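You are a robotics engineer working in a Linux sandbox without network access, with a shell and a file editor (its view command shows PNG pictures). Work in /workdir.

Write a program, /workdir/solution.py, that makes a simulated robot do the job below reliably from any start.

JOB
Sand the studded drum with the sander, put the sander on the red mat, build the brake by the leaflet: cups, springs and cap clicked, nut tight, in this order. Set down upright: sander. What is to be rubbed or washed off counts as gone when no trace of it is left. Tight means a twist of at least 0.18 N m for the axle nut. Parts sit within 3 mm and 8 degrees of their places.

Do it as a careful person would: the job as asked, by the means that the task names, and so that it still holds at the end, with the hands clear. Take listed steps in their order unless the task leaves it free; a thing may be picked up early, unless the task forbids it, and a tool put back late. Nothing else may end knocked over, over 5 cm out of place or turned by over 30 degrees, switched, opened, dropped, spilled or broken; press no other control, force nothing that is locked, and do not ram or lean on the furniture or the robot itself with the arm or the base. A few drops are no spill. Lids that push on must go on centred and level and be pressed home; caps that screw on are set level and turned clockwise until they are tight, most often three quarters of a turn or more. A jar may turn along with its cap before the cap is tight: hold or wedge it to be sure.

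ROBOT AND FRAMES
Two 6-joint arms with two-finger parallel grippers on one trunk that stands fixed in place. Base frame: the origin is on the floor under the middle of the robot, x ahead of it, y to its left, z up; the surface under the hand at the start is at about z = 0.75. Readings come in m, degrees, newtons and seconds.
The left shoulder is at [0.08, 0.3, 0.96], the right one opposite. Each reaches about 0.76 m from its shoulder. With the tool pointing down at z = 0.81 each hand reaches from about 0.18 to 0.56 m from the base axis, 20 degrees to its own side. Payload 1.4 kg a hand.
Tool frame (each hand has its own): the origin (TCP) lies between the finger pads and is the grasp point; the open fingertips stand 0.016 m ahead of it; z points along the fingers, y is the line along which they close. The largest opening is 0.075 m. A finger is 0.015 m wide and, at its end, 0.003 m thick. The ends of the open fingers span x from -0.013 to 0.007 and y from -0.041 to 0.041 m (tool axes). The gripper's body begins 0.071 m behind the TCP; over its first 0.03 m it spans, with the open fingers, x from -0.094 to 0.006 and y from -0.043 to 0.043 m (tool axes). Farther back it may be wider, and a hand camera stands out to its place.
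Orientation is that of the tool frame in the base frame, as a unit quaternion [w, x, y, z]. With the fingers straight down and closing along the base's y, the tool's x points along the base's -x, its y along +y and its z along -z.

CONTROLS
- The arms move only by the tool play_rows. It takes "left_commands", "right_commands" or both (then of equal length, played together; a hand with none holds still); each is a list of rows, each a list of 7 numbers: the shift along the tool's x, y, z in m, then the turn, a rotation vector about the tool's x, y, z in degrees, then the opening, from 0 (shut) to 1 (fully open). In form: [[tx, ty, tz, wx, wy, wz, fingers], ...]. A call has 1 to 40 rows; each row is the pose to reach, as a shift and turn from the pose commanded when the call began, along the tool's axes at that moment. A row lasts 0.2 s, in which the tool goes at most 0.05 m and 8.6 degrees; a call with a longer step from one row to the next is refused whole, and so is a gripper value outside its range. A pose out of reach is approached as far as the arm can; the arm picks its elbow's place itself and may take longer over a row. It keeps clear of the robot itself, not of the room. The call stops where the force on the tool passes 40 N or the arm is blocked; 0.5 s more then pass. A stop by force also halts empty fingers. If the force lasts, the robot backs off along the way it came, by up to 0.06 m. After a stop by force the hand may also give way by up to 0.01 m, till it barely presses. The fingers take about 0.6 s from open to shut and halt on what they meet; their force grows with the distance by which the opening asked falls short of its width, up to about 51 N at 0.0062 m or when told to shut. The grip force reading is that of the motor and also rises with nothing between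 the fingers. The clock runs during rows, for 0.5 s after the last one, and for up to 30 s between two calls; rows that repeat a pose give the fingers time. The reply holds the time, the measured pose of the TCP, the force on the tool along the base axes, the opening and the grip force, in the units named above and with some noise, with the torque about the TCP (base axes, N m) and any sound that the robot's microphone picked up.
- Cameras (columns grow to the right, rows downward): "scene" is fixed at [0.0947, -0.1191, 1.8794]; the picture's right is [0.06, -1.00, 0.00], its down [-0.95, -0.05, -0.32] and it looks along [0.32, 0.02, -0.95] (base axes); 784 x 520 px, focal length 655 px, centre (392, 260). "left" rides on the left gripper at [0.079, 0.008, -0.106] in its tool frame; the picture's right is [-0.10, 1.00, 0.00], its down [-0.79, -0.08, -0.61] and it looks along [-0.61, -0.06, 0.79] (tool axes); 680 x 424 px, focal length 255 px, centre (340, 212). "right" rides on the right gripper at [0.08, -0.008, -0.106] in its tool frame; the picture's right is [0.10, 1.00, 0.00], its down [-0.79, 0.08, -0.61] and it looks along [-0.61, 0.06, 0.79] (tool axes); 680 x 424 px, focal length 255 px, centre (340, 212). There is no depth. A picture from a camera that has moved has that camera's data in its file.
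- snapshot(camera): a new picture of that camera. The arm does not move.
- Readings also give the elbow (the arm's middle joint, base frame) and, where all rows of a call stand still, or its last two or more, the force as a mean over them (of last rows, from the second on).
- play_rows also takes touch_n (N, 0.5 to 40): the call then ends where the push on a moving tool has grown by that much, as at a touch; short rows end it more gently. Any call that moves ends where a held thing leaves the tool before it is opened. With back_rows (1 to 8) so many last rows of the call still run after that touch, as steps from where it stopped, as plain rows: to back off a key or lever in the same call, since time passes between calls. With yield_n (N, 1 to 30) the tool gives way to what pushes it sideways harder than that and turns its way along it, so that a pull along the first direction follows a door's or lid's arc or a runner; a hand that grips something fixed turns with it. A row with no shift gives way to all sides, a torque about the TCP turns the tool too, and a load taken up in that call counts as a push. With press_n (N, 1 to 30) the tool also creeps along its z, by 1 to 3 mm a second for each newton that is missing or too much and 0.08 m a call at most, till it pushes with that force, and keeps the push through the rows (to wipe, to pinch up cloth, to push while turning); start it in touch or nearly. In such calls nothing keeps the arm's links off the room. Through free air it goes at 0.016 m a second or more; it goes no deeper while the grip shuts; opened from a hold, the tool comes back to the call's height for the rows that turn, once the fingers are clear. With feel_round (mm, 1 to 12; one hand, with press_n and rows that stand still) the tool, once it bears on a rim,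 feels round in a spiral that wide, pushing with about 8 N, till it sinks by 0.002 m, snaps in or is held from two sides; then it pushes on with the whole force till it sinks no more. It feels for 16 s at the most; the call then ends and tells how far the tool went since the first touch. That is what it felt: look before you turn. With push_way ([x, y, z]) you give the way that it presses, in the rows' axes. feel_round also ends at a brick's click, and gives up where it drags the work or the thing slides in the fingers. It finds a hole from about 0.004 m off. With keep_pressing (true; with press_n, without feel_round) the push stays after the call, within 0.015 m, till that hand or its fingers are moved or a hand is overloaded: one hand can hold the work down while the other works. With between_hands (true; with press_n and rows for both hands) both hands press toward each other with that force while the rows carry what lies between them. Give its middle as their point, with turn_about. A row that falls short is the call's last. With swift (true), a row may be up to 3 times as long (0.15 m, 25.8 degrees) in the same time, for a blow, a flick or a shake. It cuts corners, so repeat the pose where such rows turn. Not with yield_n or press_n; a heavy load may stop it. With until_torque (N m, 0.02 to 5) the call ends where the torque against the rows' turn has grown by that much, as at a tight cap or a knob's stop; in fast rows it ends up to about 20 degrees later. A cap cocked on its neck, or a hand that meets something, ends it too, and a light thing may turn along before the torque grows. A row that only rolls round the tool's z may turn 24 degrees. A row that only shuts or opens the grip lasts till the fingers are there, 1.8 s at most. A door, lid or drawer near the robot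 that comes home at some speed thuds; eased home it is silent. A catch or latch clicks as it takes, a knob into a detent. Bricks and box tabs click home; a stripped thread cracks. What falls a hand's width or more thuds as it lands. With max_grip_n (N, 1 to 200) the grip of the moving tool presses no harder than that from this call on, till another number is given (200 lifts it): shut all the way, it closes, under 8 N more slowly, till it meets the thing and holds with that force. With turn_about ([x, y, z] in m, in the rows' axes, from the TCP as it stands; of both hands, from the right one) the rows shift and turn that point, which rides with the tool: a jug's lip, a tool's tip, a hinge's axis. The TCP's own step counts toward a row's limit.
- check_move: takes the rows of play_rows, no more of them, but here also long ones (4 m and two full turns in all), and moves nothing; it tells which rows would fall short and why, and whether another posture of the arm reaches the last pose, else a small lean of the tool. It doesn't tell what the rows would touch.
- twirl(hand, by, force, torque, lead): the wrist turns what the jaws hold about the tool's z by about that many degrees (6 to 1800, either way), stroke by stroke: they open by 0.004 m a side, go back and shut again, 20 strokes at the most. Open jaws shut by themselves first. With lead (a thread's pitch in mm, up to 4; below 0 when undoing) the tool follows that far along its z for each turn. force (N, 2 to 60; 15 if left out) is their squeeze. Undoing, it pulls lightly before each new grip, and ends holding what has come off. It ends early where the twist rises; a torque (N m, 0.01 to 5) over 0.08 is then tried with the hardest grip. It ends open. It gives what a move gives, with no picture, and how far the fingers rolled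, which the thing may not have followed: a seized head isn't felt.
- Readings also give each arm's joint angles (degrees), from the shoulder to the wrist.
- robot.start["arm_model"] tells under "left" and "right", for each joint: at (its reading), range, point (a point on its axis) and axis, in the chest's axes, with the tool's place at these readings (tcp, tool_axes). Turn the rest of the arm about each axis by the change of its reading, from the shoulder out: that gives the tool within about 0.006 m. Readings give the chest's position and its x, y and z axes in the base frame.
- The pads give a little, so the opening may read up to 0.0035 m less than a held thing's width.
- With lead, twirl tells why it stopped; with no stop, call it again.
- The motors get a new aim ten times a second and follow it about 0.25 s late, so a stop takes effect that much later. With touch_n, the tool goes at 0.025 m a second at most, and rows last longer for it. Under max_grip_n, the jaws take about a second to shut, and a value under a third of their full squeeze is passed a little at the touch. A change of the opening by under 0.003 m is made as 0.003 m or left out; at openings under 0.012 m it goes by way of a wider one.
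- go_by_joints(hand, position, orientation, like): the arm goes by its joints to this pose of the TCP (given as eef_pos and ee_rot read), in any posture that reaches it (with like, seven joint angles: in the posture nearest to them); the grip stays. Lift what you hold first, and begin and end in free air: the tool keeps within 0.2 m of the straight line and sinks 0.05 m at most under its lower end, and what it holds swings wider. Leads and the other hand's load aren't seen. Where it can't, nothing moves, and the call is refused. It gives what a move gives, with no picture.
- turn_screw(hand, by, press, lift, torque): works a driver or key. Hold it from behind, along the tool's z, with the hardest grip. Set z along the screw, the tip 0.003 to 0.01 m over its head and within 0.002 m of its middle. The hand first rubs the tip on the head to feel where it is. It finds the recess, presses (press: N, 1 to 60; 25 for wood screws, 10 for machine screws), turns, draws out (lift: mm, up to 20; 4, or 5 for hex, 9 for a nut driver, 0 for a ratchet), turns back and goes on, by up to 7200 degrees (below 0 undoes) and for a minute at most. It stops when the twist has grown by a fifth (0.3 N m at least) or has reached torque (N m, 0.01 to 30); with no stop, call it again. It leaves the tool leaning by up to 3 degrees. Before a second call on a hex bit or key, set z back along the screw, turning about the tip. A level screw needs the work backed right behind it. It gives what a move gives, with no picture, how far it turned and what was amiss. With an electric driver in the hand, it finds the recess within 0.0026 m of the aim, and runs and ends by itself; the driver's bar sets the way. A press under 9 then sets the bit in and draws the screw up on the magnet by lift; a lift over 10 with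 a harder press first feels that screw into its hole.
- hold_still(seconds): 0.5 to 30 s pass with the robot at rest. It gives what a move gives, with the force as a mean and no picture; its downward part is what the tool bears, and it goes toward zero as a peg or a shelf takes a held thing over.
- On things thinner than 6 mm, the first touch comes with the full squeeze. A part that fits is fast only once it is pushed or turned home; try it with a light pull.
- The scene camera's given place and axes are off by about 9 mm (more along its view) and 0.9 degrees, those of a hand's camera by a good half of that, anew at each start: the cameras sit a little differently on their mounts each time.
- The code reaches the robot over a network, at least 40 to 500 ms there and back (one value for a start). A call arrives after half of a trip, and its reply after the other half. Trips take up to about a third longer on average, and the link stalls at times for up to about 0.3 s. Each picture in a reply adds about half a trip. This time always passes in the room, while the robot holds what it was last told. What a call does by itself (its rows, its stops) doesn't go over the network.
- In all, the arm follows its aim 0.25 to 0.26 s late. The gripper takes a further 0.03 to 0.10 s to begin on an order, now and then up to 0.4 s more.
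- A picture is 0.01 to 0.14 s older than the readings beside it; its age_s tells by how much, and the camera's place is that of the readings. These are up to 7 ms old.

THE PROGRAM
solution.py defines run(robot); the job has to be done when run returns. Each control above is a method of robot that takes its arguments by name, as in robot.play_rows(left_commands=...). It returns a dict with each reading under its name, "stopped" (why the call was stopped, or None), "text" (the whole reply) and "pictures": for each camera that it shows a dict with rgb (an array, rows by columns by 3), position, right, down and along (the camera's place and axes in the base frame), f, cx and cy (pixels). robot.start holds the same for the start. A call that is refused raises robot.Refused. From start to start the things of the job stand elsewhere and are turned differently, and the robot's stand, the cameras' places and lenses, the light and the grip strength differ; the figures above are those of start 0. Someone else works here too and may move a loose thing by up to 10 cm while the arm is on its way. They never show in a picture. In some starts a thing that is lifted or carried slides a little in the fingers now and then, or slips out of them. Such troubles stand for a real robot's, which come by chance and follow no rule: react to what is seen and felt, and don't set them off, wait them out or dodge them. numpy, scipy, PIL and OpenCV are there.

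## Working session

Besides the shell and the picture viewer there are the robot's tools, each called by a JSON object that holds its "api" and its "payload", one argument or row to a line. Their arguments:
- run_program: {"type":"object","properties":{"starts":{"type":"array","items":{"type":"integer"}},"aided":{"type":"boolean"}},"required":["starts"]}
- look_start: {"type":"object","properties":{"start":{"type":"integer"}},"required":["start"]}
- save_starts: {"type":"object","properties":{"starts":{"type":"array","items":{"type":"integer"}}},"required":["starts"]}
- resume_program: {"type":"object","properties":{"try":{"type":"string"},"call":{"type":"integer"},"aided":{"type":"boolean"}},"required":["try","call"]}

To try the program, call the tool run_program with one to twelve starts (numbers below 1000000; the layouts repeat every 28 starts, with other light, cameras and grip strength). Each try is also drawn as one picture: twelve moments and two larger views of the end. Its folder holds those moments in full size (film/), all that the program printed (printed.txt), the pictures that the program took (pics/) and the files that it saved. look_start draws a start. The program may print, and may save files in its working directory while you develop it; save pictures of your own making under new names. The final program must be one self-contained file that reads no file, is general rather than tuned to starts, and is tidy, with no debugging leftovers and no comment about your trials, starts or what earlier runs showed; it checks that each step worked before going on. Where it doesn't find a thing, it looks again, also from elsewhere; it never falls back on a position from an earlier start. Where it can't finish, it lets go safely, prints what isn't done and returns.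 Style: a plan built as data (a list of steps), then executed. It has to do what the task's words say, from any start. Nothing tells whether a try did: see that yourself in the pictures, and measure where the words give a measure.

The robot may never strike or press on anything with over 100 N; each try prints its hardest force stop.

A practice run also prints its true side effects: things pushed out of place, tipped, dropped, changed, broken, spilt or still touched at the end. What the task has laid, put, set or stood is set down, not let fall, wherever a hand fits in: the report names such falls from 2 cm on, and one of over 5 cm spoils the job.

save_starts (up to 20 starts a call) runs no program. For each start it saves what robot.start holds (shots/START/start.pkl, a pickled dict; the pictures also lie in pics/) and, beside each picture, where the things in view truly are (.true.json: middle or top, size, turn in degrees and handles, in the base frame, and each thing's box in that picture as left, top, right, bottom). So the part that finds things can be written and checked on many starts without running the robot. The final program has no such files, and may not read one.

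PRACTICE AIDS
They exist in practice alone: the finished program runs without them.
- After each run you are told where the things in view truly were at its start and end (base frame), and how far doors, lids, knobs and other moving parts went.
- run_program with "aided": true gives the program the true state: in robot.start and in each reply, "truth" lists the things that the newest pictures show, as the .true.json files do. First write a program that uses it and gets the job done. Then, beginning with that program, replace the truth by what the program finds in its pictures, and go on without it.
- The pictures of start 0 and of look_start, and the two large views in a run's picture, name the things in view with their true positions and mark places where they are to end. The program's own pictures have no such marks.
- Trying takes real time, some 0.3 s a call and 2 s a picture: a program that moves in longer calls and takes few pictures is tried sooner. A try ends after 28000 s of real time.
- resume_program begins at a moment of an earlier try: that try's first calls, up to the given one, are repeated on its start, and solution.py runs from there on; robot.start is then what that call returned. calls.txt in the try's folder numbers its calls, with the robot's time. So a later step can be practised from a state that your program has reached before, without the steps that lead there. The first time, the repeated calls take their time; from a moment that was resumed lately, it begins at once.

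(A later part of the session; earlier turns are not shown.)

```bash
cd /workdir && cat src/h_room.py src/i_kinds.py src/j_cell.py
```

```text
# ---------------------------------------------------------------------------------------------
# Room: what stands in the arms' way, and ways round it.
# ---------------------------------------------------------------------------------------------


def cloud(faces, spacing=3.0):
    """Points all over some triangles."""
    counts = np.ceil(np.linalg.norm(faces - np.roll(faces, 1, 1), axis=2).max(1) / spacing + 1e-6).astype(int)
    points = []
    for n in np.unique(counts):
        shares = np.array([(i, j, n - i - j) for i in range(n + 1) for j in range(n + 1 - i)]) / n
        points.append((shares @ faces[counts == n]).reshape(-1, 3))
    points = np.concatenate(points)
    return points[np.unique(np.round(points / spacing * 1.2).astype(int), axis=0, return_index=True)[1]]


FINGER_CLOUDS = {s: np.r_[cloud(shape.faces[shape.faces[..., 2].min(1) > -4], 2.2), cloud(shape.faces, 7)]
                 for s, shape in FINGERS.items()}
HAND_BALLS = np.array([(x, y, -86, 15) for x in np.linspace(-81, -7, 6) for y in np.linspace(-30, 30, 5)]
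                      + [(x, y, -62, 9) for x in np.linspace(-72, -3, 6) for y in (-25, 25)]
                      + [(-44, y, z, 38) for y, z in ((-12, -115), (12, -115), (0, -140), (0, -166))]
                      + [(x, 0, -114, 14) for x in (10, 30, 50)] + [(84, y, -112, 24) for y in (-8, 8)], float)


def finger_points(opening):
    return np.concatenate([points + [0, s * opening / 2, 0] for s, points in FINGER_CLOUDS.items()])


def arm_balls(side, joints):
    """Balls (centre, radius) that cover the arm from the elbow to the roots of the fingers."""
    links = link_poses(side, joints)
    centres = np.r_[np.linspace(links[2][:3, 3], links[3][:3, 3], 8), np.linspace(links[3][:3, 3], links[4][:3, 3], 3)]
    return np.r_[np.c_[centres, np.full(len(centres), 42.0)], np.c_[apply(links[-1], HAND_BALLS[:, :3]), HAND_BALLS[:, 3]]]


def folded(side, joints):
    """Whether the hand comes too near the foot of its own arm."""
    balls = arm_balls(side, joints)[8:]
    nearest = np.c_[np.tile(shoulder(side)[:2], (len(balls), 1)), np.minimum(balls[:, 2], shoulder(side)[2])]
    return (np.linalg.norm(balls[:, :3] - nearest, axis=1) - balls[:, 3]).min() < 112


class Room:
    """The obstacles for one hand, as points; load: points of what it holds, in the tool's frame."""

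    def __init__(self, hand, points, load=np.zeros((0, 3))):
        self.hand, self.load = hand, load
        self.tree = cKDTree(points, balanced_tree=False, compact_nodes=True)

    def gap(self, points, radii=0.0, far=20.0):
        bound = far + np.max(radii)
        return (self.tree.query(points, eps=0.05, distance_upper_bound=bound)[0].clip(0, bound) - radii).min(initial=far)

    def joints(self, pose):
        """The joint angles for a pose, or None if the arm cannot take it."""
        joints = inverse(self.hand.side, inv(self.hand.foot(self.hand.belief.mean)) @ pose)
        if reachable(joints, 2) and reachable(joints - self.hand.error(self.hand.belief.mean), 2):
            return None if folded(self.hand.side, joints) else joints

    def arm_gap(self, pose):
        joints = self.joints(pose)
        if joints is None:
            return -100.0
        balls = arm_balls(self.hand.side, joints)
        return min(self.gap(balls[:, :3], balls[:, 3]), (balls[:, 2] - balls[:, 3]).min() + 8)

    def finger_gap(self, pose, opening, far=20.0):
        return self.gap(apply(pose, finger_points(opening)), far=far)

    def free(self, pose, opening):
        """The least free space round the arm, the fingers and the load."""
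        gap = self.arm_gap(pose)
        if gap < 0:
            return gap
        points = apply(pose, np.r_[finger_points(opening)[::3], self.load])
        return min(gap, self.gap(points), points[:, 2].min())

    def raised(self, pose, height):
        """The pose at no less than a height, drawn in or out as far as the arm needs."""
        outward = unit((pose[:3, 3] - shoulder(self.hand.side)) * [1, 1, 0])
        for back in (0, 15, -15, 30, -30, 50, -50, 75, 100, 140):
            lifted = shift(*UP * max(height - pose[2, 3], 0) - back * outward) @ pose
            if self.joints(lifted) is not None:
                return lifted
        return pose

    def stretch(self, first, second):
        """Poses between two, evenly spread in the joints."""
        ends = [inverse(self.hand.side, pose) for pose in (first, second)]
        count = int(max(row_count(first, second, 20), np.abs(ends[1] - ends[0]).max() / 5)) + 1
        return [forward(self.hand.side, joints) for joints in np.linspace(*ends, count + 1)[1:]]

    def way(self, goal, opening, margin=18.0):
        """Poses that lead to a goal, as low as the room allows; None if there is no way."""
        start = self.hand.pose
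        ends = [(pose[:3, 3], self.free(pose, opening)) for pose in (start, goal)]

        def clear(pose):
            needed = min(margin, *(free - 3 + 0.25 * np.linalg.norm(pose[:3, 3] - end) for end, free in ends))
            return self.free(pose, opening) >= needed

        lowest = min(start[2, 3], goal[2, 3])
        for height in [None, *np.arange(lowest + 25, 380, 25)]:
            stops = [start, goal] if height is None else [start, self.raised(start, height), self.raised(goal, height), goal]
            if all(inverse(self.hand.side, pose) is not None for pose in stops):
                poses = [pose for pair in itertools.pairwise(stops) for pose in self.stretch(*pair)]
                if all(map(clear, poses)):
                    return poses
        return None

# ---------------------------------------------------------------------------------------------
# Kinds of things, and the ways to take hold of them.
# ---------------------------------------------------------------------------------------------


@dataclass(eq=False)
class Grasp:
    pose: np.ndarray    # of the tool, in the thing's frame
    width: float
    cost: float = 0.0

    @property
    def approach(self):
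        """The way back from the grasp, in the thing's frame: as upright as the jaws allow."""
        closing = self.pose[:3, 1]
        return unit(UP - closing * closing[2])


def pinch(floor, pitch, depth=11.0):
    """The tool at a pitch, gripping the z axis `depth` ahead of the TCP, with the fingertips down to floor."""
    pose = ry(180 - pitch) @ shift(z=-depth)
    return shift(z=floor - apply(pose, FINGERS[1].faces)[..., 2].min()) @ pose


PITCHES = (0, 10, 20, 28, 35, 42, 48, 54)


def upright_grasps(width, floor, depth=11.0):
    return [Grasp(pinch(floor, pitch, depth), width) for pitch in PITCHES]


def spins(count):
    return [rz(360 * k / count) for k in range(count)]


@dataclass(eq=False)
class Kind:
    name: str
    shape: Shape
    turns: list = field(default_factory=lambda: [np.eye(4)])   # under which it looks the same
    grasps: list = ()
    weight: float = 0.0

    def points(self):
        return cloud(self.shape.faces, 1.6 if np.ptp(self.shape.faces) < 150 else 2.2)

    def middle(self):
        return (self.points.min(0) + self.points.max(0)) / 2


def shoe_grasps(face):
    """Across the rim and lining; face: -1 for the shoe that lies turned over."""
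    return [Grasp(rz(angle) @ shift(y=-69.8) @ rx(90 - 90 * face) @ rz(way) @ pinch(3.6, pitch), 6.0, abs(angle) / 40)
            for angle in (-26, -13, 13, 26) for way in (0, 180) for pitch in PITCHES]


PLATE = Kind("plate", PLATE_SHAPE)
RACK = Kind("rack", RACK_SHAPE, spins(2))
STAND = Kind("stand", STAND_SHAPE, spins(2))
MAT = Kind("red mat", MAT_SHAPE, spins(2))
SANDER = Kind("sander", SANDER_SHAPE, spins(2), [Grasp(pinch(17, pitch, 6), 28) for pitch in PITCHES])
CYLINDER = Kind("wheel cylinder", CYLINDER_SHAPE, spins(2),
                [Grasp(shift(z=16) @ rx(tilt) @ pinch(-8, pitch, 9), 21.7, abs(tilt) / 40)
                 for tilt in (0, -12, 12, -22, 22) for pitch in (*PITCHES, 61, 66)])
RIGHT_SHOE = Kind("right shoe", SHOE_SHAPE, grasps=shoe_grasps(1))
LEFT_SHOE = Kind("left shoe", SHOE_SHAPE.placed(rx(180)),
                 grasps=[Grasp(rx(180) @ grasp.pose, grasp.width, grasp.cost) for grasp in shoe_grasps(-1)])
CUP = Kind("cup", CUP_SHAPE, spins(24),
           [Grasp(shift(x) @ pinch(floor, pitch), 17, abs(x) / 4 + floor / 4)
            for floor in (2.5, 5) for x in (0, 3) for pitch in PITCHES])
SPRING = Kind("spring", SPRING_SHAPE, spins(2),
              [Grasp(shift(x) @ rx(tilt) @ pinch(-3.6, pitch, 12), 10.2, abs(x) / 30 + abs(tilt) / 40)
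               for x in (0, -12, -20) for tilt in (0, -10, 10, -18, 18) for pitch in PITCHES])
BEARING = Kind("bearing", BEARING_SHAPE, spins(24), upright_grasps(42, 2.5))
SPACER = Kind("spacer", SPACER_SHAPE, spins(24), upright_grasps(26.7, 20, 6))
DRUM = Kind("drum", DRUM_SHAPE, spins(4), upright_grasps(55.6, 71, 5))
WASHER = Kind("washer", WASHER_SHAPE, spins(24), upright_grasps(32, -3))
NUT = Kind("nut", NUT_SHAPE, spins(6), upright_grasps(21.8, 2.5))
CAP = Kind("cap", CAP_SHAPE, spins(24), upright_grasps(49.7, 10, 8))


# ---------------------------------------------------------------------------------------------
# The cell: both hands and all known things; looking, travelling, taking and letting go.
# ---------------------------------------------------------------------------------------------

LEAFLET = cloud(prism(box(150, 260, -230, 230), 0, 270, GREY).faces, 8)


@dataclass
class Hold:
    """A way to hold a thing: with which hand, by which grasp, and at which of some poses."""
    cost: float
    hand: Hand
    grasp: Grasp
    index: int


def strain(joints):
    """The cost of a posture: near the arm's full stretch, near a joint's end, or far twisted."""
    room = np.minimum(joints - JOINT_RANGE[0], JOINT_RANGE[1] - joints)
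    return (np.clip(1 - room / [20, 20, 35, 20, 20, 15], 0, 1) ** 2).sum() * 3 + abs(joints[4] - 90) / 90 + abs(joints[5]) / 150


class Cell:
    def __init__(self, robot):
        self.robot, self.belief = robot, Belief()
        self.hands = [Hand(robot, self.belief, side) for side in SIDES]
        self.things, self.plate = [], None

    def add(self, kind, pose, sigma):
        self.things.append(Thing(self.belief, kind, pose, sigma))
        return self.things[-1]

    def other(self, hand):
        return self.hands[1 - self.hands.index(hand)]

    def room(self, hand, without=()):
        points = [apply(thing.pose, thing.kind.points) for thing in self.things
                  if thing not in without and not isinstance(thing.holder, Hand)]
        points.append(apply(self.plate.pose, LEAFLET) if self.plate else np.zeros((1, 3)))
        held = hand.held
        load = apply(inv(hand.pose) @ held.pose, held.kind.points[::len(held.kind.points) // 250 + 1]) if held else np.zeros((0, 3))
        return Room(hand, np.concatenate(points), load)

    def travel(self, hand, goal, jaws=None, pace=1):
        """Goes to a pose by a free way."""
        opening = hand.opening if jaws is None else max(jaws, hand.opening)
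        way = self.room(hand).way(goal, opening)
        if way is None:
            raise Failed(f"no free way for the {hand.side} hand")
        joints = [hand.joints_for(pose) for pose in way]
        trouble = hand.follow(joints + joints[-1:], jaws)
        if trouble:
            raise Failed(f"the {hand.side} hand was stopped: {trouble}")

    def park(self, hand):
        s = SIDES[hand.side]
        self.travel(hand, tool_pose([260, s * 580, 220], s * 55, 28))

    def slid(self, picture, camera, sight, reach):
        """The unknowns, changed so that a sight lies where its whole outline fits best."""
        belief = self.belief
        (pose,), chain = belief.relative(belief.mean, camera, [sight])
        outline = Outline(picture, sight.shape, pose)
        slopes = outline.slopes(pose) @ chain
        linked = slopes @ belief.cov
        return belief.mean + linked.T @ np.linalg.solve(linked @ slopes.T + 30 * np.eye(len(slopes)),
                                                        outline.across @ outline.slide(reach)[0])

    def look(self, hand, things, reach=0, picture=None):
        """Takes a picture and sharpens the belief by it; tells whether the things were where they are thought to be."""
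        picture = picture or hand.snapshot()
        eye = inv(hand.eye)
        near = [thing for thing in self.things if thing not in things
                and picture.shows(apply(eye @ thing.pose, thing.kind.points[::40])).any()]
        hiders = np.concatenate([apply(hand.pose, PALM)] + [apply(thing.pose, thing.kind.shape.faces) for thing in near])
        start = self.slid(picture, hand.camera, things[0].sight, reach) if reach else None
        fit = self.belief.fit(picture, hand.camera, [thing.sight for thing in things] + hand.sights, hiders, start=start)
        good = fit.surprise < 8 and all(score > 0.42 or count < 15 for score, count in zip(fit.scores, fit.counts))
        if good:
            self.belief.accept(fit)
        DEBUG(self, hand, picture, things, fit, good)
        return good

    def pose_cost(self, room, pose, grasp, back, spare):
        """What speaks against the tool's being at a pose and coming to it from back; infinite if it cannot."""
        joints = room.joints(pose)
        if joints is None or room.joints(shift(*back) @ pose) is None:
            return np.inf
        arm = room.arm_gap(pose)
        if arm < 3:
            return np.inf
        fingers = min(room.finger_gap(shift(*back * share) @ pose, min(grasp.width + spare, FULL_OPENING), 6) for share in (0, 0.3))
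        if fingers < 1.4 or apply(pose, finger_points(grasp.width + spare))[:, 2].min() < 0.8:
            return np.inf
        return strain(joints) + 2 * max(1 - arm / 15, 0) + 2 * max(1 - fingers / 5, 0)

    def best_pose(self, room, poses, grasp, spare):
        """The least cost, and its index, of holding a thing by a grasp at one of several poses."""
        joints = [room.joints(pose @ grasp.pose) for pose in poses]
        best = (np.inf, None)
        for bound, k in sorted((strain(angles), k) for k, angles in enumerate(joints) if angles is not None):
            if bound < best[0]:
                cost = self.pose_cost(room, poses[k] @ grasp.pose, grasp, poses[k][:3, :3] @ grasp.approach * 35, spare)
                best = min(best, (cost, k), key=lambda pair: pair[0])
        return best

    def holds(self, thing, poses, grasps, spare):
        """All ways to hold a thing at one of some poses, best first."""
        found = []
        for hand in self.hands:
            room = self.room(hand, [thing])
            for grasp in grasps:
                cost, k = self.best_pose(room, poses, grasp, spare)
                if cost < np.inf:
                    found.append(Hold(cost + grasp.cost / 2, hand, grasp, k))
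        return sorted(found, key=lambda hold: hold.cost)

    def take(self, thing, hold):
        hand, grasp = hold.hand, hold.grasp
        thing.base = thing.base @ thing.kind.turns[hold.index]
        jaws = min(grasp.width + 14, FULL_OPENING)

        def at(back):
            return thing.pose @ shift(*grasp.approach * back) @ grasp.pose

        self.travel(hand, at(50), min(jaws + 20, FULL_OPENING))
        if not self.look(hand, [thing], 24):
            raise Failed(f"the {thing.kind.name} is not where it was")
        hand.go(at(24), 12, jaws)
        self.look(hand, [thing])
        hand.settle(at(22), (0, 0, 11), (2.5, 4), 3)
        hand.go(at(0), 6)
        hand.settle(at(0), (0, 0, 11), (1.8, 1.2))
        off = pose_step(inv(hand.pose) @ at(0))
        hand.play([hand.aim], 0)
        LOG("took", thing.kind.name, hand.side, "off", off, "opening", hand.opening, hand.force)
        if not -5 < hand.opening - grasp.width < 3:
            raise Failed(f"the {thing.kind.name} is not in the hand")
        hand.held = thing
        thing.put(step_pose(off * [1, 0, 1, 0, 1, 0]) @ inv(grasp.pose), [1.0, 0.4, 1.0, 1.0, 1.5, 1.0], hand)
        hand.weight, hand.bears = thing.kind.weight, apply(thing.base, thing.kind.middle)
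        hand.go(shift(z=35) @ hand.pose, 12)
        self.look(hand, [thing])

    def let_go(self, hand, holder=None, spare=8.0, sigma=(1, 1, 0.5, 1, 1, 1.5)):
        thing, pose = hand.held, hand.held.pose
        hand.weight, hand.push = 0.0, np.zeros(3)
        hand.follow([hand.joints])
        hand.play([hand.aim], hand.opening + spare)
        hand.held = None
        thing.put(inv(holder.pose) @ pose if holder else pose, sigma, holder)
```

```bash
cd /workdir && cat src/k_moves.py tmp/harness.py tmp/run7.py tmp/ov.py tmp/off.py tmp/lay.py tmp/feas.py
```

```text
# ---------------------------------------------------------------------------------------------
# Getting a thing into the hand by a grasp that suits its place, setting it down between if need be.
# ---------------------------------------------------------------------------------------------


@dataclass
class Spot:
    """Where a thing can be set down for a new grasp: its pose when let go, and when at rest."""
    put: np.ndarray
    rest: np.ndarray
    cost: float = 0.0


def bench_spots(cell, thing):
    others = np.concatenate([apply(other.pose, other.kind.points[::4])[:, :2] for other in cell.things if other is not thing])
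    grid = np.array(list(itertools.product(np.arange(280, 561, 20), np.arange(-300, 561, 20))), float)
    size = np.linalg.norm(thing.kind.points - thing.kind.middle, axis=1).max()
    space = cKDTree(others).query(grid)[0] - size
    middle = apply(thing.pose, thing.kind.middle)
    level = shift(-middle[0], -middle[1]) @ thing.pose
    spots, taken = [], []
    for k in np.argsort(-space):
        if space[k] > 10 and all(np.linalg.norm(grid[k] - place) > 55 for place in taken):
            taken.append(grid[k])
            poses = [shift(*grid[k]) @ spin @ level for spin in spins(1 if len(thing.kind.turns) > 6 else 18)]
            spots += [Spot(pose, pose, max(1 - space[k] / 45, 0)) for pose in poses]
    return spots


def deck_spots(cell, thing):
    poses = [cell.plate.pose @ shift(x, s * y, DECK) @ rz(yaw) for s in (1, -1) for x, y in ((-30, 42), (30, 42))
             for yaw in range(0, 180, 15)]
    return [Spot(pose, pose, 0.5) for pose in poses]


def best_spot(cell, thing, takes, finals, spots):
    """The spot, and the ways to take and put the thing, that best lead to one of the final holds."""
    rooms = {hand: cell.room(hand, [thing]) for hand in cell.hands}
    turns, best = thing.kind.turns, (np.inf, None, None, None)
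    for spot in sorted(spots, key=lambda spot: spot.cost):
        again = 0.0 if not finals else np.inf
        for final in finals:
            if spot.cost + final.cost < min(again, best[0]):
                poses = [spot.rest @ turn for turn in turns]
                again = min(again, final.cost + cell.best_pose(rooms[final.hand], poses, final.grasp, 14)[0])
        for take in takes:
            if spot.cost + again + take.cost < best[0]:
                poses = [spot.put @ turn for turn in (turns if thing.kind is not SPRING else [turns[take.index]])]
                cost, k = cell.best_pose(rooms[take.hand], poses, take.grasp, 8)
                if spot.cost + again + take.cost + cost < best[0]:
                    best = (spot.cost + again + take.cost + cost, spot, take, poses[k])
    return best


def set_down(cell, hand, pose):
    thing = hand.held
    hand_at = lambda height: shift(z=height) @ pose @ inv(thing.pose) @ hand.pose
    cell.travel(hand, hand_at(25))
    hand.go(hand_at(5), 8)
    hand.push = -1.5 * UP
    hand.go(hand_at(-1), 3)
    LOG("down", pose_step(inv(pose) @ thing.pose), hand.force)
    cell.let_go(hand, spare=10)
    thing.put(shift(*(thing.pose - pose)[:2, 3]) @ pose, [2, 2, 0.3, 0.1, 0.1, 3])
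    hand.go(shift(z=35) @ hand.pose, 12)


def fetch(cell, thing, goals, grasps=None):
    """Takes a thing so that it can be brought to one of some poses; gives the hold for that."""
    kind = thing.kind
    finals = cell.holds(thing, goals, grasps or kind.grasps, 3)
    if not finals:
        raise Failed(f"no hand can reach the place of the {kind.name}")
    for _ in range(4):
        takes = cell.holds(thing, [thing.pose @ turn for turn in kind.turns], kind.grasps, 14)
        pairs = [(take.cost + final.cost, take, final) for take in takes for final in finals
                 if take.hand is final.hand and take.grasp is final.grasp]
        cost, take, final = min(pairs, key=lambda pair: pair[0], default=(np.inf, None, None))
        LOG("fetch", kind.name, len(takes), len(finals), cost, finals[0].cost)
        if cost < finals[0].cost + 4:
            cell.take(thing, take)
            return final
        spots = bench_spots(cell, thing) + (deck_spots(cell, thing) if kind is CYLINDER else [])
        _, spot, take, pose = best_spot(cell, thing, takes[:8], finals[:6], spots)
        if spot is None:
            raise Failed(f"no way to bring the {kind.name}")
        cell.take(thing, take)
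        set_down(cell, take.hand, pose)
        cell.look(take.hand, [thing], 16)
        if take.hand is not finals[0].hand:
            cell.park(take.hand)
    raise Failed(f"no good hold on the {kind.name}")


def insert(cell, hand, goal, entry, depth=0.0, point=None, marks=(), tries=12):
    """Lowers the held thing into a pose on the plate; it first meets its mate `entry` above that."""
    thing, plate = hand.held, cell.plate
    point = thing.kind.middle if point is None else point

    def at(height, aside=(0, 0)):
        return plate.pose @ shift(*aside, height) @ goal @ inv(thing.pose) @ hand.pose

    def off():
        return apply(inv(plate.pose) @ thing.pose, point) - apply(goal, point)

    cell.travel(hand, at(entry + 20))
    cell.look(hand, [plate, thing, *marks])
    hand.go(at(entry + 5), 8)
    cell.look(hand, [plate, thing, *marks])
    for attempt in range(tries):
        hand.push = np.zeros(3)
        hand.settle(at(entry + 2), apply(inv(hand.pose) @ thing.pose, point), (0.7, 2), 5)
        before = off()
        hand.push = -2.0 * UP
        hand.follow([hand.joints_for(at(entry + h)) for h in (0, -2, -2)])
        LOG("tap", before, off(), hand.force)
        if off()[2] < max(entry - 3.5, depth + 1.2):
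            break
    else:
        raise Failed(f"the {thing.kind.name} does not go in")
    hand.go(at(depth - 1), 5)
    LOG("in", off(), hand.force)
    cell.look(hand, [plate, thing, *marks])
    LOG("in", off(), pose_step(inv(plate.pose @ goal) @ thing.pose)[3:])


import pickle as _pk, time as _time, traceback as _tb
np.set_printoptions(precision=2,suppress=True,linewidth=200)
class Rec:
    """logs all calls"""
    def __init__(s,robot):
        s._r=robot; s.start=robot.start; s.Refused=robot.Refused; s.f=open('calls.pkl','wb'); s.n=0; s.truth=robot.start.get('truth'); s.note('start',{},robot.start)
    def note(s,name,kw,r=None):
        if isinstance(r,dict) and r.get('pictures'):
            r=dict(r); r['pictures']={k:{**{a:b for a,b in v.items() if a!='rgb'},'png':cv2.imencode('.png',v['rgb'])[1]} for k,v in r['pictures'].items()}
        _pk.dump((name,kw,r),s.f); s.f.flush()
    def __getattr__(s,name):
        fn=getattr(s._r,name)
        def call(**kw):
            s.n+=1
            try: r=fn(**kw)
            except s.Refused as e: s.note(name,kw,str(e)); raise
            s.note(name,kw,r)
            if r.get('truth') and r.get('pictures'): s.truth=r['truth']
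            return r
        return call
_DBG=dict(n=0,robot=None,pics=True)
def LOG(*a):
    print(f"[{_DBG['robot'].n}]",*[f'{x:.1f}' if isinstance(x,float) else x.round(1) if isinstance(x,np.ndarray) else x for x in a],file=_DBG['log'],flush=True)
def DEBUG(cell,hand,pic,things,fit,good):
    n=_DBG['robot'].n
    LOG('look',hand.side[0],*[f'{t.kind.name}:{s:.2f}/{c}' for t,s,c in zip(things,fit.scores,fit.counts)],f'f{min(fit.scores[-2:]):.2f} s{fit.surprise:.1f}','' if good else 'BAD')
    eye=inv(hand.camera(fit.mean)[0]); items=[(s.shape,eye@s.frame(fit.mean)[0]) for s in [t.sight for t in things]+hand.sights]
    faces=np.concatenate([apply(p,s.faces) for s,p in items]); px=[]
    for s,p in items[:-2]:
        P=apply(p,s.points[s.edges(inv(p)[:3,3])]); P=P[P[:,2]>10]; px.append(pic.project(P[~hidden(P,faces,2.5)]))
    _DBG['robot'].note('overlay',dict(n=n,px=px,good=good,side=hand.side,names=[t.kind.name for t in things]))
def start_dev(robot):
    robot=Rec(robot); _DBG['robot']=robot; _DBG['log']=open('log.txt','w'); return robot
def truth_pose(t):
    key='centre' if 'centre' in t else 'top'; p=np.array(t[key])*1000-BENCH; n=t['name']; T=shift(p[0],p[1],0)@rz(t['yaw'])
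    if n=='relined shoe':
        T=shift(z=14)@T@rx(t['tilt'])@rz(90)@shift(.8,39,0)
        return (LEFT_SHOE,T@rx(180)) if t['tilt']>90 else (RIGHT_SHOE,T)
    if n=='return spring': return SPRING,(shift(z=16.2)@T if t['tilt']<30 else shift(z=5.3)@T@shift(y=-3.8)@rx(72))
    K={'hold-down cup':CUP,'wheel bearing':BEARING,'spacer tube':SPACER,'axle washer':WASHER,'axle nut':NUT,'dust cap':CAP,'sander':SANDER,'studded drum':DRUM,'wheel cylinder':CYLINDER,'red mat':MAT}.get(n)
    return K,(shift(z=12)@T if K is WASHER else T)
def save_state(cell,name):
    r=cell.robot
    for h in cell.hands: h.robot=None
    cell.robot=None
    class P(_pk.Pickler):
        def persistent_id(s,o):
            if isinstance(o,Kind): return ('K',next(k for k,v in globals().items() if v is o and k.isupper()))
            if isinstance(o,type) and o.__name__ in globals() and globals()[o.__name__] is o and o.__module__==Kind.__module__: return ('K',o.__name__)
    with open(f'state_{r.n+_DBG["n"]}.pkl','wb') as f: P(f).dump(cell)
    cell.robot=r
    for h in cell.hands: h.robot=r
    LOG('saved',name,r.n+_DBG['n'])
def load_state(robot,path):
    class U(_pk.Unpickler):
        def persistent_load(s,p): return globals()[p[1]]
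    cell=U(open(path,'rb')).load(); cell.robot=robot
    for h in cell.hands: h.robot=robot
    return cell
def aided_cell(robot):
    cell=Cell(robot); T={}
    def upd():
        for t in robot.truth: T.setdefault((t['name'],tuple(t.get('centre',t.get('top')))),t)
    upd()
    for h in cell.hands: h.go(shift(z=50)@h.pose@ry(-15)); h.sync(); cell.park(h)
    robot.snapshot(camera='scene'); upd()
    for t in T.values():
        K,P=truth_pose(t)
        if K: cell.add(K,P,[6,6,.3,.01,.01,2] if K is not SPRING else [6,6,.4,3,3,2])
    W=next(t for t in cell.things if t.kind is WASHER).pose@rz(90); W[2,3]=0
    cell.add(STAND,W,[3,3,.1,.01,.01,1]); cell.add(RACK,W@shift(250,235),[4,4,.2,.01,.01,1])
    cell.plate=P=cell.add(PLATE,W@shift(180,35),[3,3,.7,.01,.01,.3])
    for h in cell.hands:
        az=heading(P.pose[:3,3]-shoulder(h.side)); n=0
        for yaw,pitch,side,dist in [(0,15,0,150),(30,25,20,130),(-30,25,-20,130),(0,35,0,110),(0,0,0,130)]:
            g=tool_pose([0,0,0],az+yaw,pitch)@rx(side); g[:3,3]=P.pose[:3,3]+[0,0,70]-g[:3,:3]@[25,0,dist]
            if cell.room(h).free(g,75)<18: continue
            cell.travel(h,g); p=h.snapshot()
            if not n: cell.belief.accept(cell.belief.fit(p,h.camera,h.sights,apply(h.pose,PALM),(8,5,3,2,1.3,.9,.7)))
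            n+=cell.look(h,[P],50 if n<3 else 0,p)
        cell.park(h)
    return cell
def first(cell,K): return next(t for t in cell.things if t.kind is K and t.holder is None)
def run(robot):
    robot=start_dev(robot); cell=aided_cell(robot); save_state(cell,'cal')
    P=cell.plate; Z=DECK+14
    for K,goals,entry,pt in [(CYLINDER,[shift(POCKET,0,DECK)@rz(a) for a in (90,-90)],4,None),(RIGHT_SHOE,[shift(z=Z)],11.5,(0,-56.4,0)),(LEFT_SHOE,[shift(z=Z)],11.5,(0,56.4,0))]:
        th=first(cell,K)
        try: f=fetch(cell,th,[P.pose@g for g in goals])
        except Failed as e: LOG(e); break
        h=f.hand; insert(cell,h,goals[f.index],entry,point=pt)
        cell.let_go(h,P,5); h.go(shift(z=40)@h.pose,12); cell.look(h,[P,th]); LOG('end',pose_step(inv(P.pose@goals[f.index])@th.pose))
        save_state(cell,K.name)
import sys
from tools import *
def ov(run,ns=None,cols=4,size=300,which=-1,margin=25,out='tmp/m1.png',dots=True):
    C=calls(run); ims=[]; last=None
    for name,kw,r in C:
        if name=='snapshot': last=r
        if name=='overlay' and (ns is None or kw['n'] in ns):
            im=unpack(last['pictures'][kw['side']])['rgb'][...,::-1]; px=kw['px']
            k=[i for i,n in enumerate(kw['names']) if n!='plate' and len(px[i])] or [0]
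            a=px[k[0]] if len(px[k[0]]) else np.array([[340,212.]]); a=a.clip(0,[680,424]); c=(a.min(0)+a.max(0))/2; r=np.ptp(a,axis=0).max()/2+margin; z=size/(2*r)
            M=np.array([[-1/z,0,c[0]+r],[0,-1/z,c[1]+r]]); o=cv2.warpAffine(im.copy(),M,(size,size),flags=cv2.INTER_CUBIC|cv2.WARP_INVERSE_MAP)
            o=(255*(o/255.)**.8).astype(np.uint8)
            for i,p in enumerate(px if dots else []):
                for q in p: cv2.circle(o,tuple(((c+r-q)*z*16).round().astype(int).tolist()),9,[(0,255,0),(255,0,255),(255,255,0),(0,200,255)][i%4],-1,cv2.LINE_AA,4)
            cv2.putText(o,str(kw['n'])+('' if kw['good'] else ' BAD'),(3,14),0,.5,(0,255,255),1); ims.append(o)
    mont(ims,out,min(cols,len(ims)))
if __name__=='__main__':
    run=sys.argv[1] if sys.argv[1]!='-' else sorted(os.listdir('runs'))[-1]
    ov(run,[int(x) for x in sys.argv[2].split(',')] if len(sys.argv)>2 else None,**eval('dict('+(sys.argv[3] if len(sys.argv)>3 else '')+')'))
from tools import *
exec(open('tmp/harness.py').read(),globals())
from types import SimpleNamespace as NS
from lay import truth
import re
def offline(s):
    d=pickle.load(open(f'shots/{s}/start.pkl','rb')); cell=Cell(NS(start=d))
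    for t in truth(s):
        K,P=truth_pose(t)
        if K: cell.add(K,P,[6,6,.3,.01,.01,2])
    W=next(t for t in cell.things if t.kind is WASHER).pose@rz(90); W[2,3]=0
    cell.add(STAND,W,[3]*6); cell.add(RACK,W@shift(250,235),[4]*6); cell.plate=cell.add(PLATE,W@shift(180,35),[1]*6)
    return cell
import json,glob,sys
def truth(s):
    T={}
    for c in ['scene','left','right']:
        for t in json.load(open(f'shots/{s}/pics/000_{c}.true.json'))['things']:
            p=t.get('centre',t.get('top'))
            T[(t['name'],tuple(p))]=t
    return list(T.values())
if __name__=='__main__':
    import collections
    by=collections.defaultdict(list)
    for s in range(40):
        for t in truth(s): by[t['name']].append((s,t))
    for n,l in by.items():
        print(n,len(l),l[0][1]['size'],set(tuple(t['size']) for s,t in l), set(k for s,t in l for k in t))
        print('   ',' '.join(f"{s}:({t.get('centre',t.get('top'))[0]*1000:.0f},{t.get('centre',t.get('top'))[1]*1000:.0f},{t.get('centre',t.get('top'))[2]*1000-750:.0f}|{t['yaw']:.0f},{t.get('tilt')})" for s,t in l if s<28))
from off import *
Z=DECK+14
SEQ=[(CYLINDER,[shift(POCKET,0,DECK)@rz(a) for a in (90,-90)]),(RIGHT_SHOE,[shift(z=Z)]),(LEFT_SHOE,[shift(z=Z)]),
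 *[(CUP,[shift(HOLD_DOWN[0],s*HOLD_DOWN[1],Z+1.4)@r for r in spins(24)]) for s in (-1,1)],
 *[(SPRING,[shift(s*37,0,Z+7.8)@rz(a) for a in (90,-90)]) for s in (1,-1)],
 (BEARING,[shift(z=COLLAR_TOP)@r for r in spins(24)]),(SPACER,[shift(z=COLLAR_TOP+12)@r for r in spins(24)]),(DRUM,[shift(z=41.5)@r for r in spins(24)]),(NUT,[shift(z=141)@r for r in spins(24)])]
seen=set()
for s in range(28):
    cell=offline(s); P=cell.plate; key=tuple(P.pose[:2,3].round())
    if key in seen: continue
    seen.add(key); o=[]
    cell.things=[t for t in cell.things if t.kind in (PLATE,RACK,STAND)]
    for K,goals in SEQ:
        r=[]
        for h in cell.hands:
            room=cell.room(h); c=[(cell.best_pose(room,[P.pose@g for g in goals],g,3)[0]+g.cost,i) for i,g in enumerate(K.grasps)]
            r.append(f'{min(c)[0]:.1f}'.replace('inf','-'))
        o.append(K.name[:3]+' '+'/'.join(r)); cell.add(K,P.pose@goals[0],[1]*6)
    print(s,*map(int,key),*o,flush=True)
```

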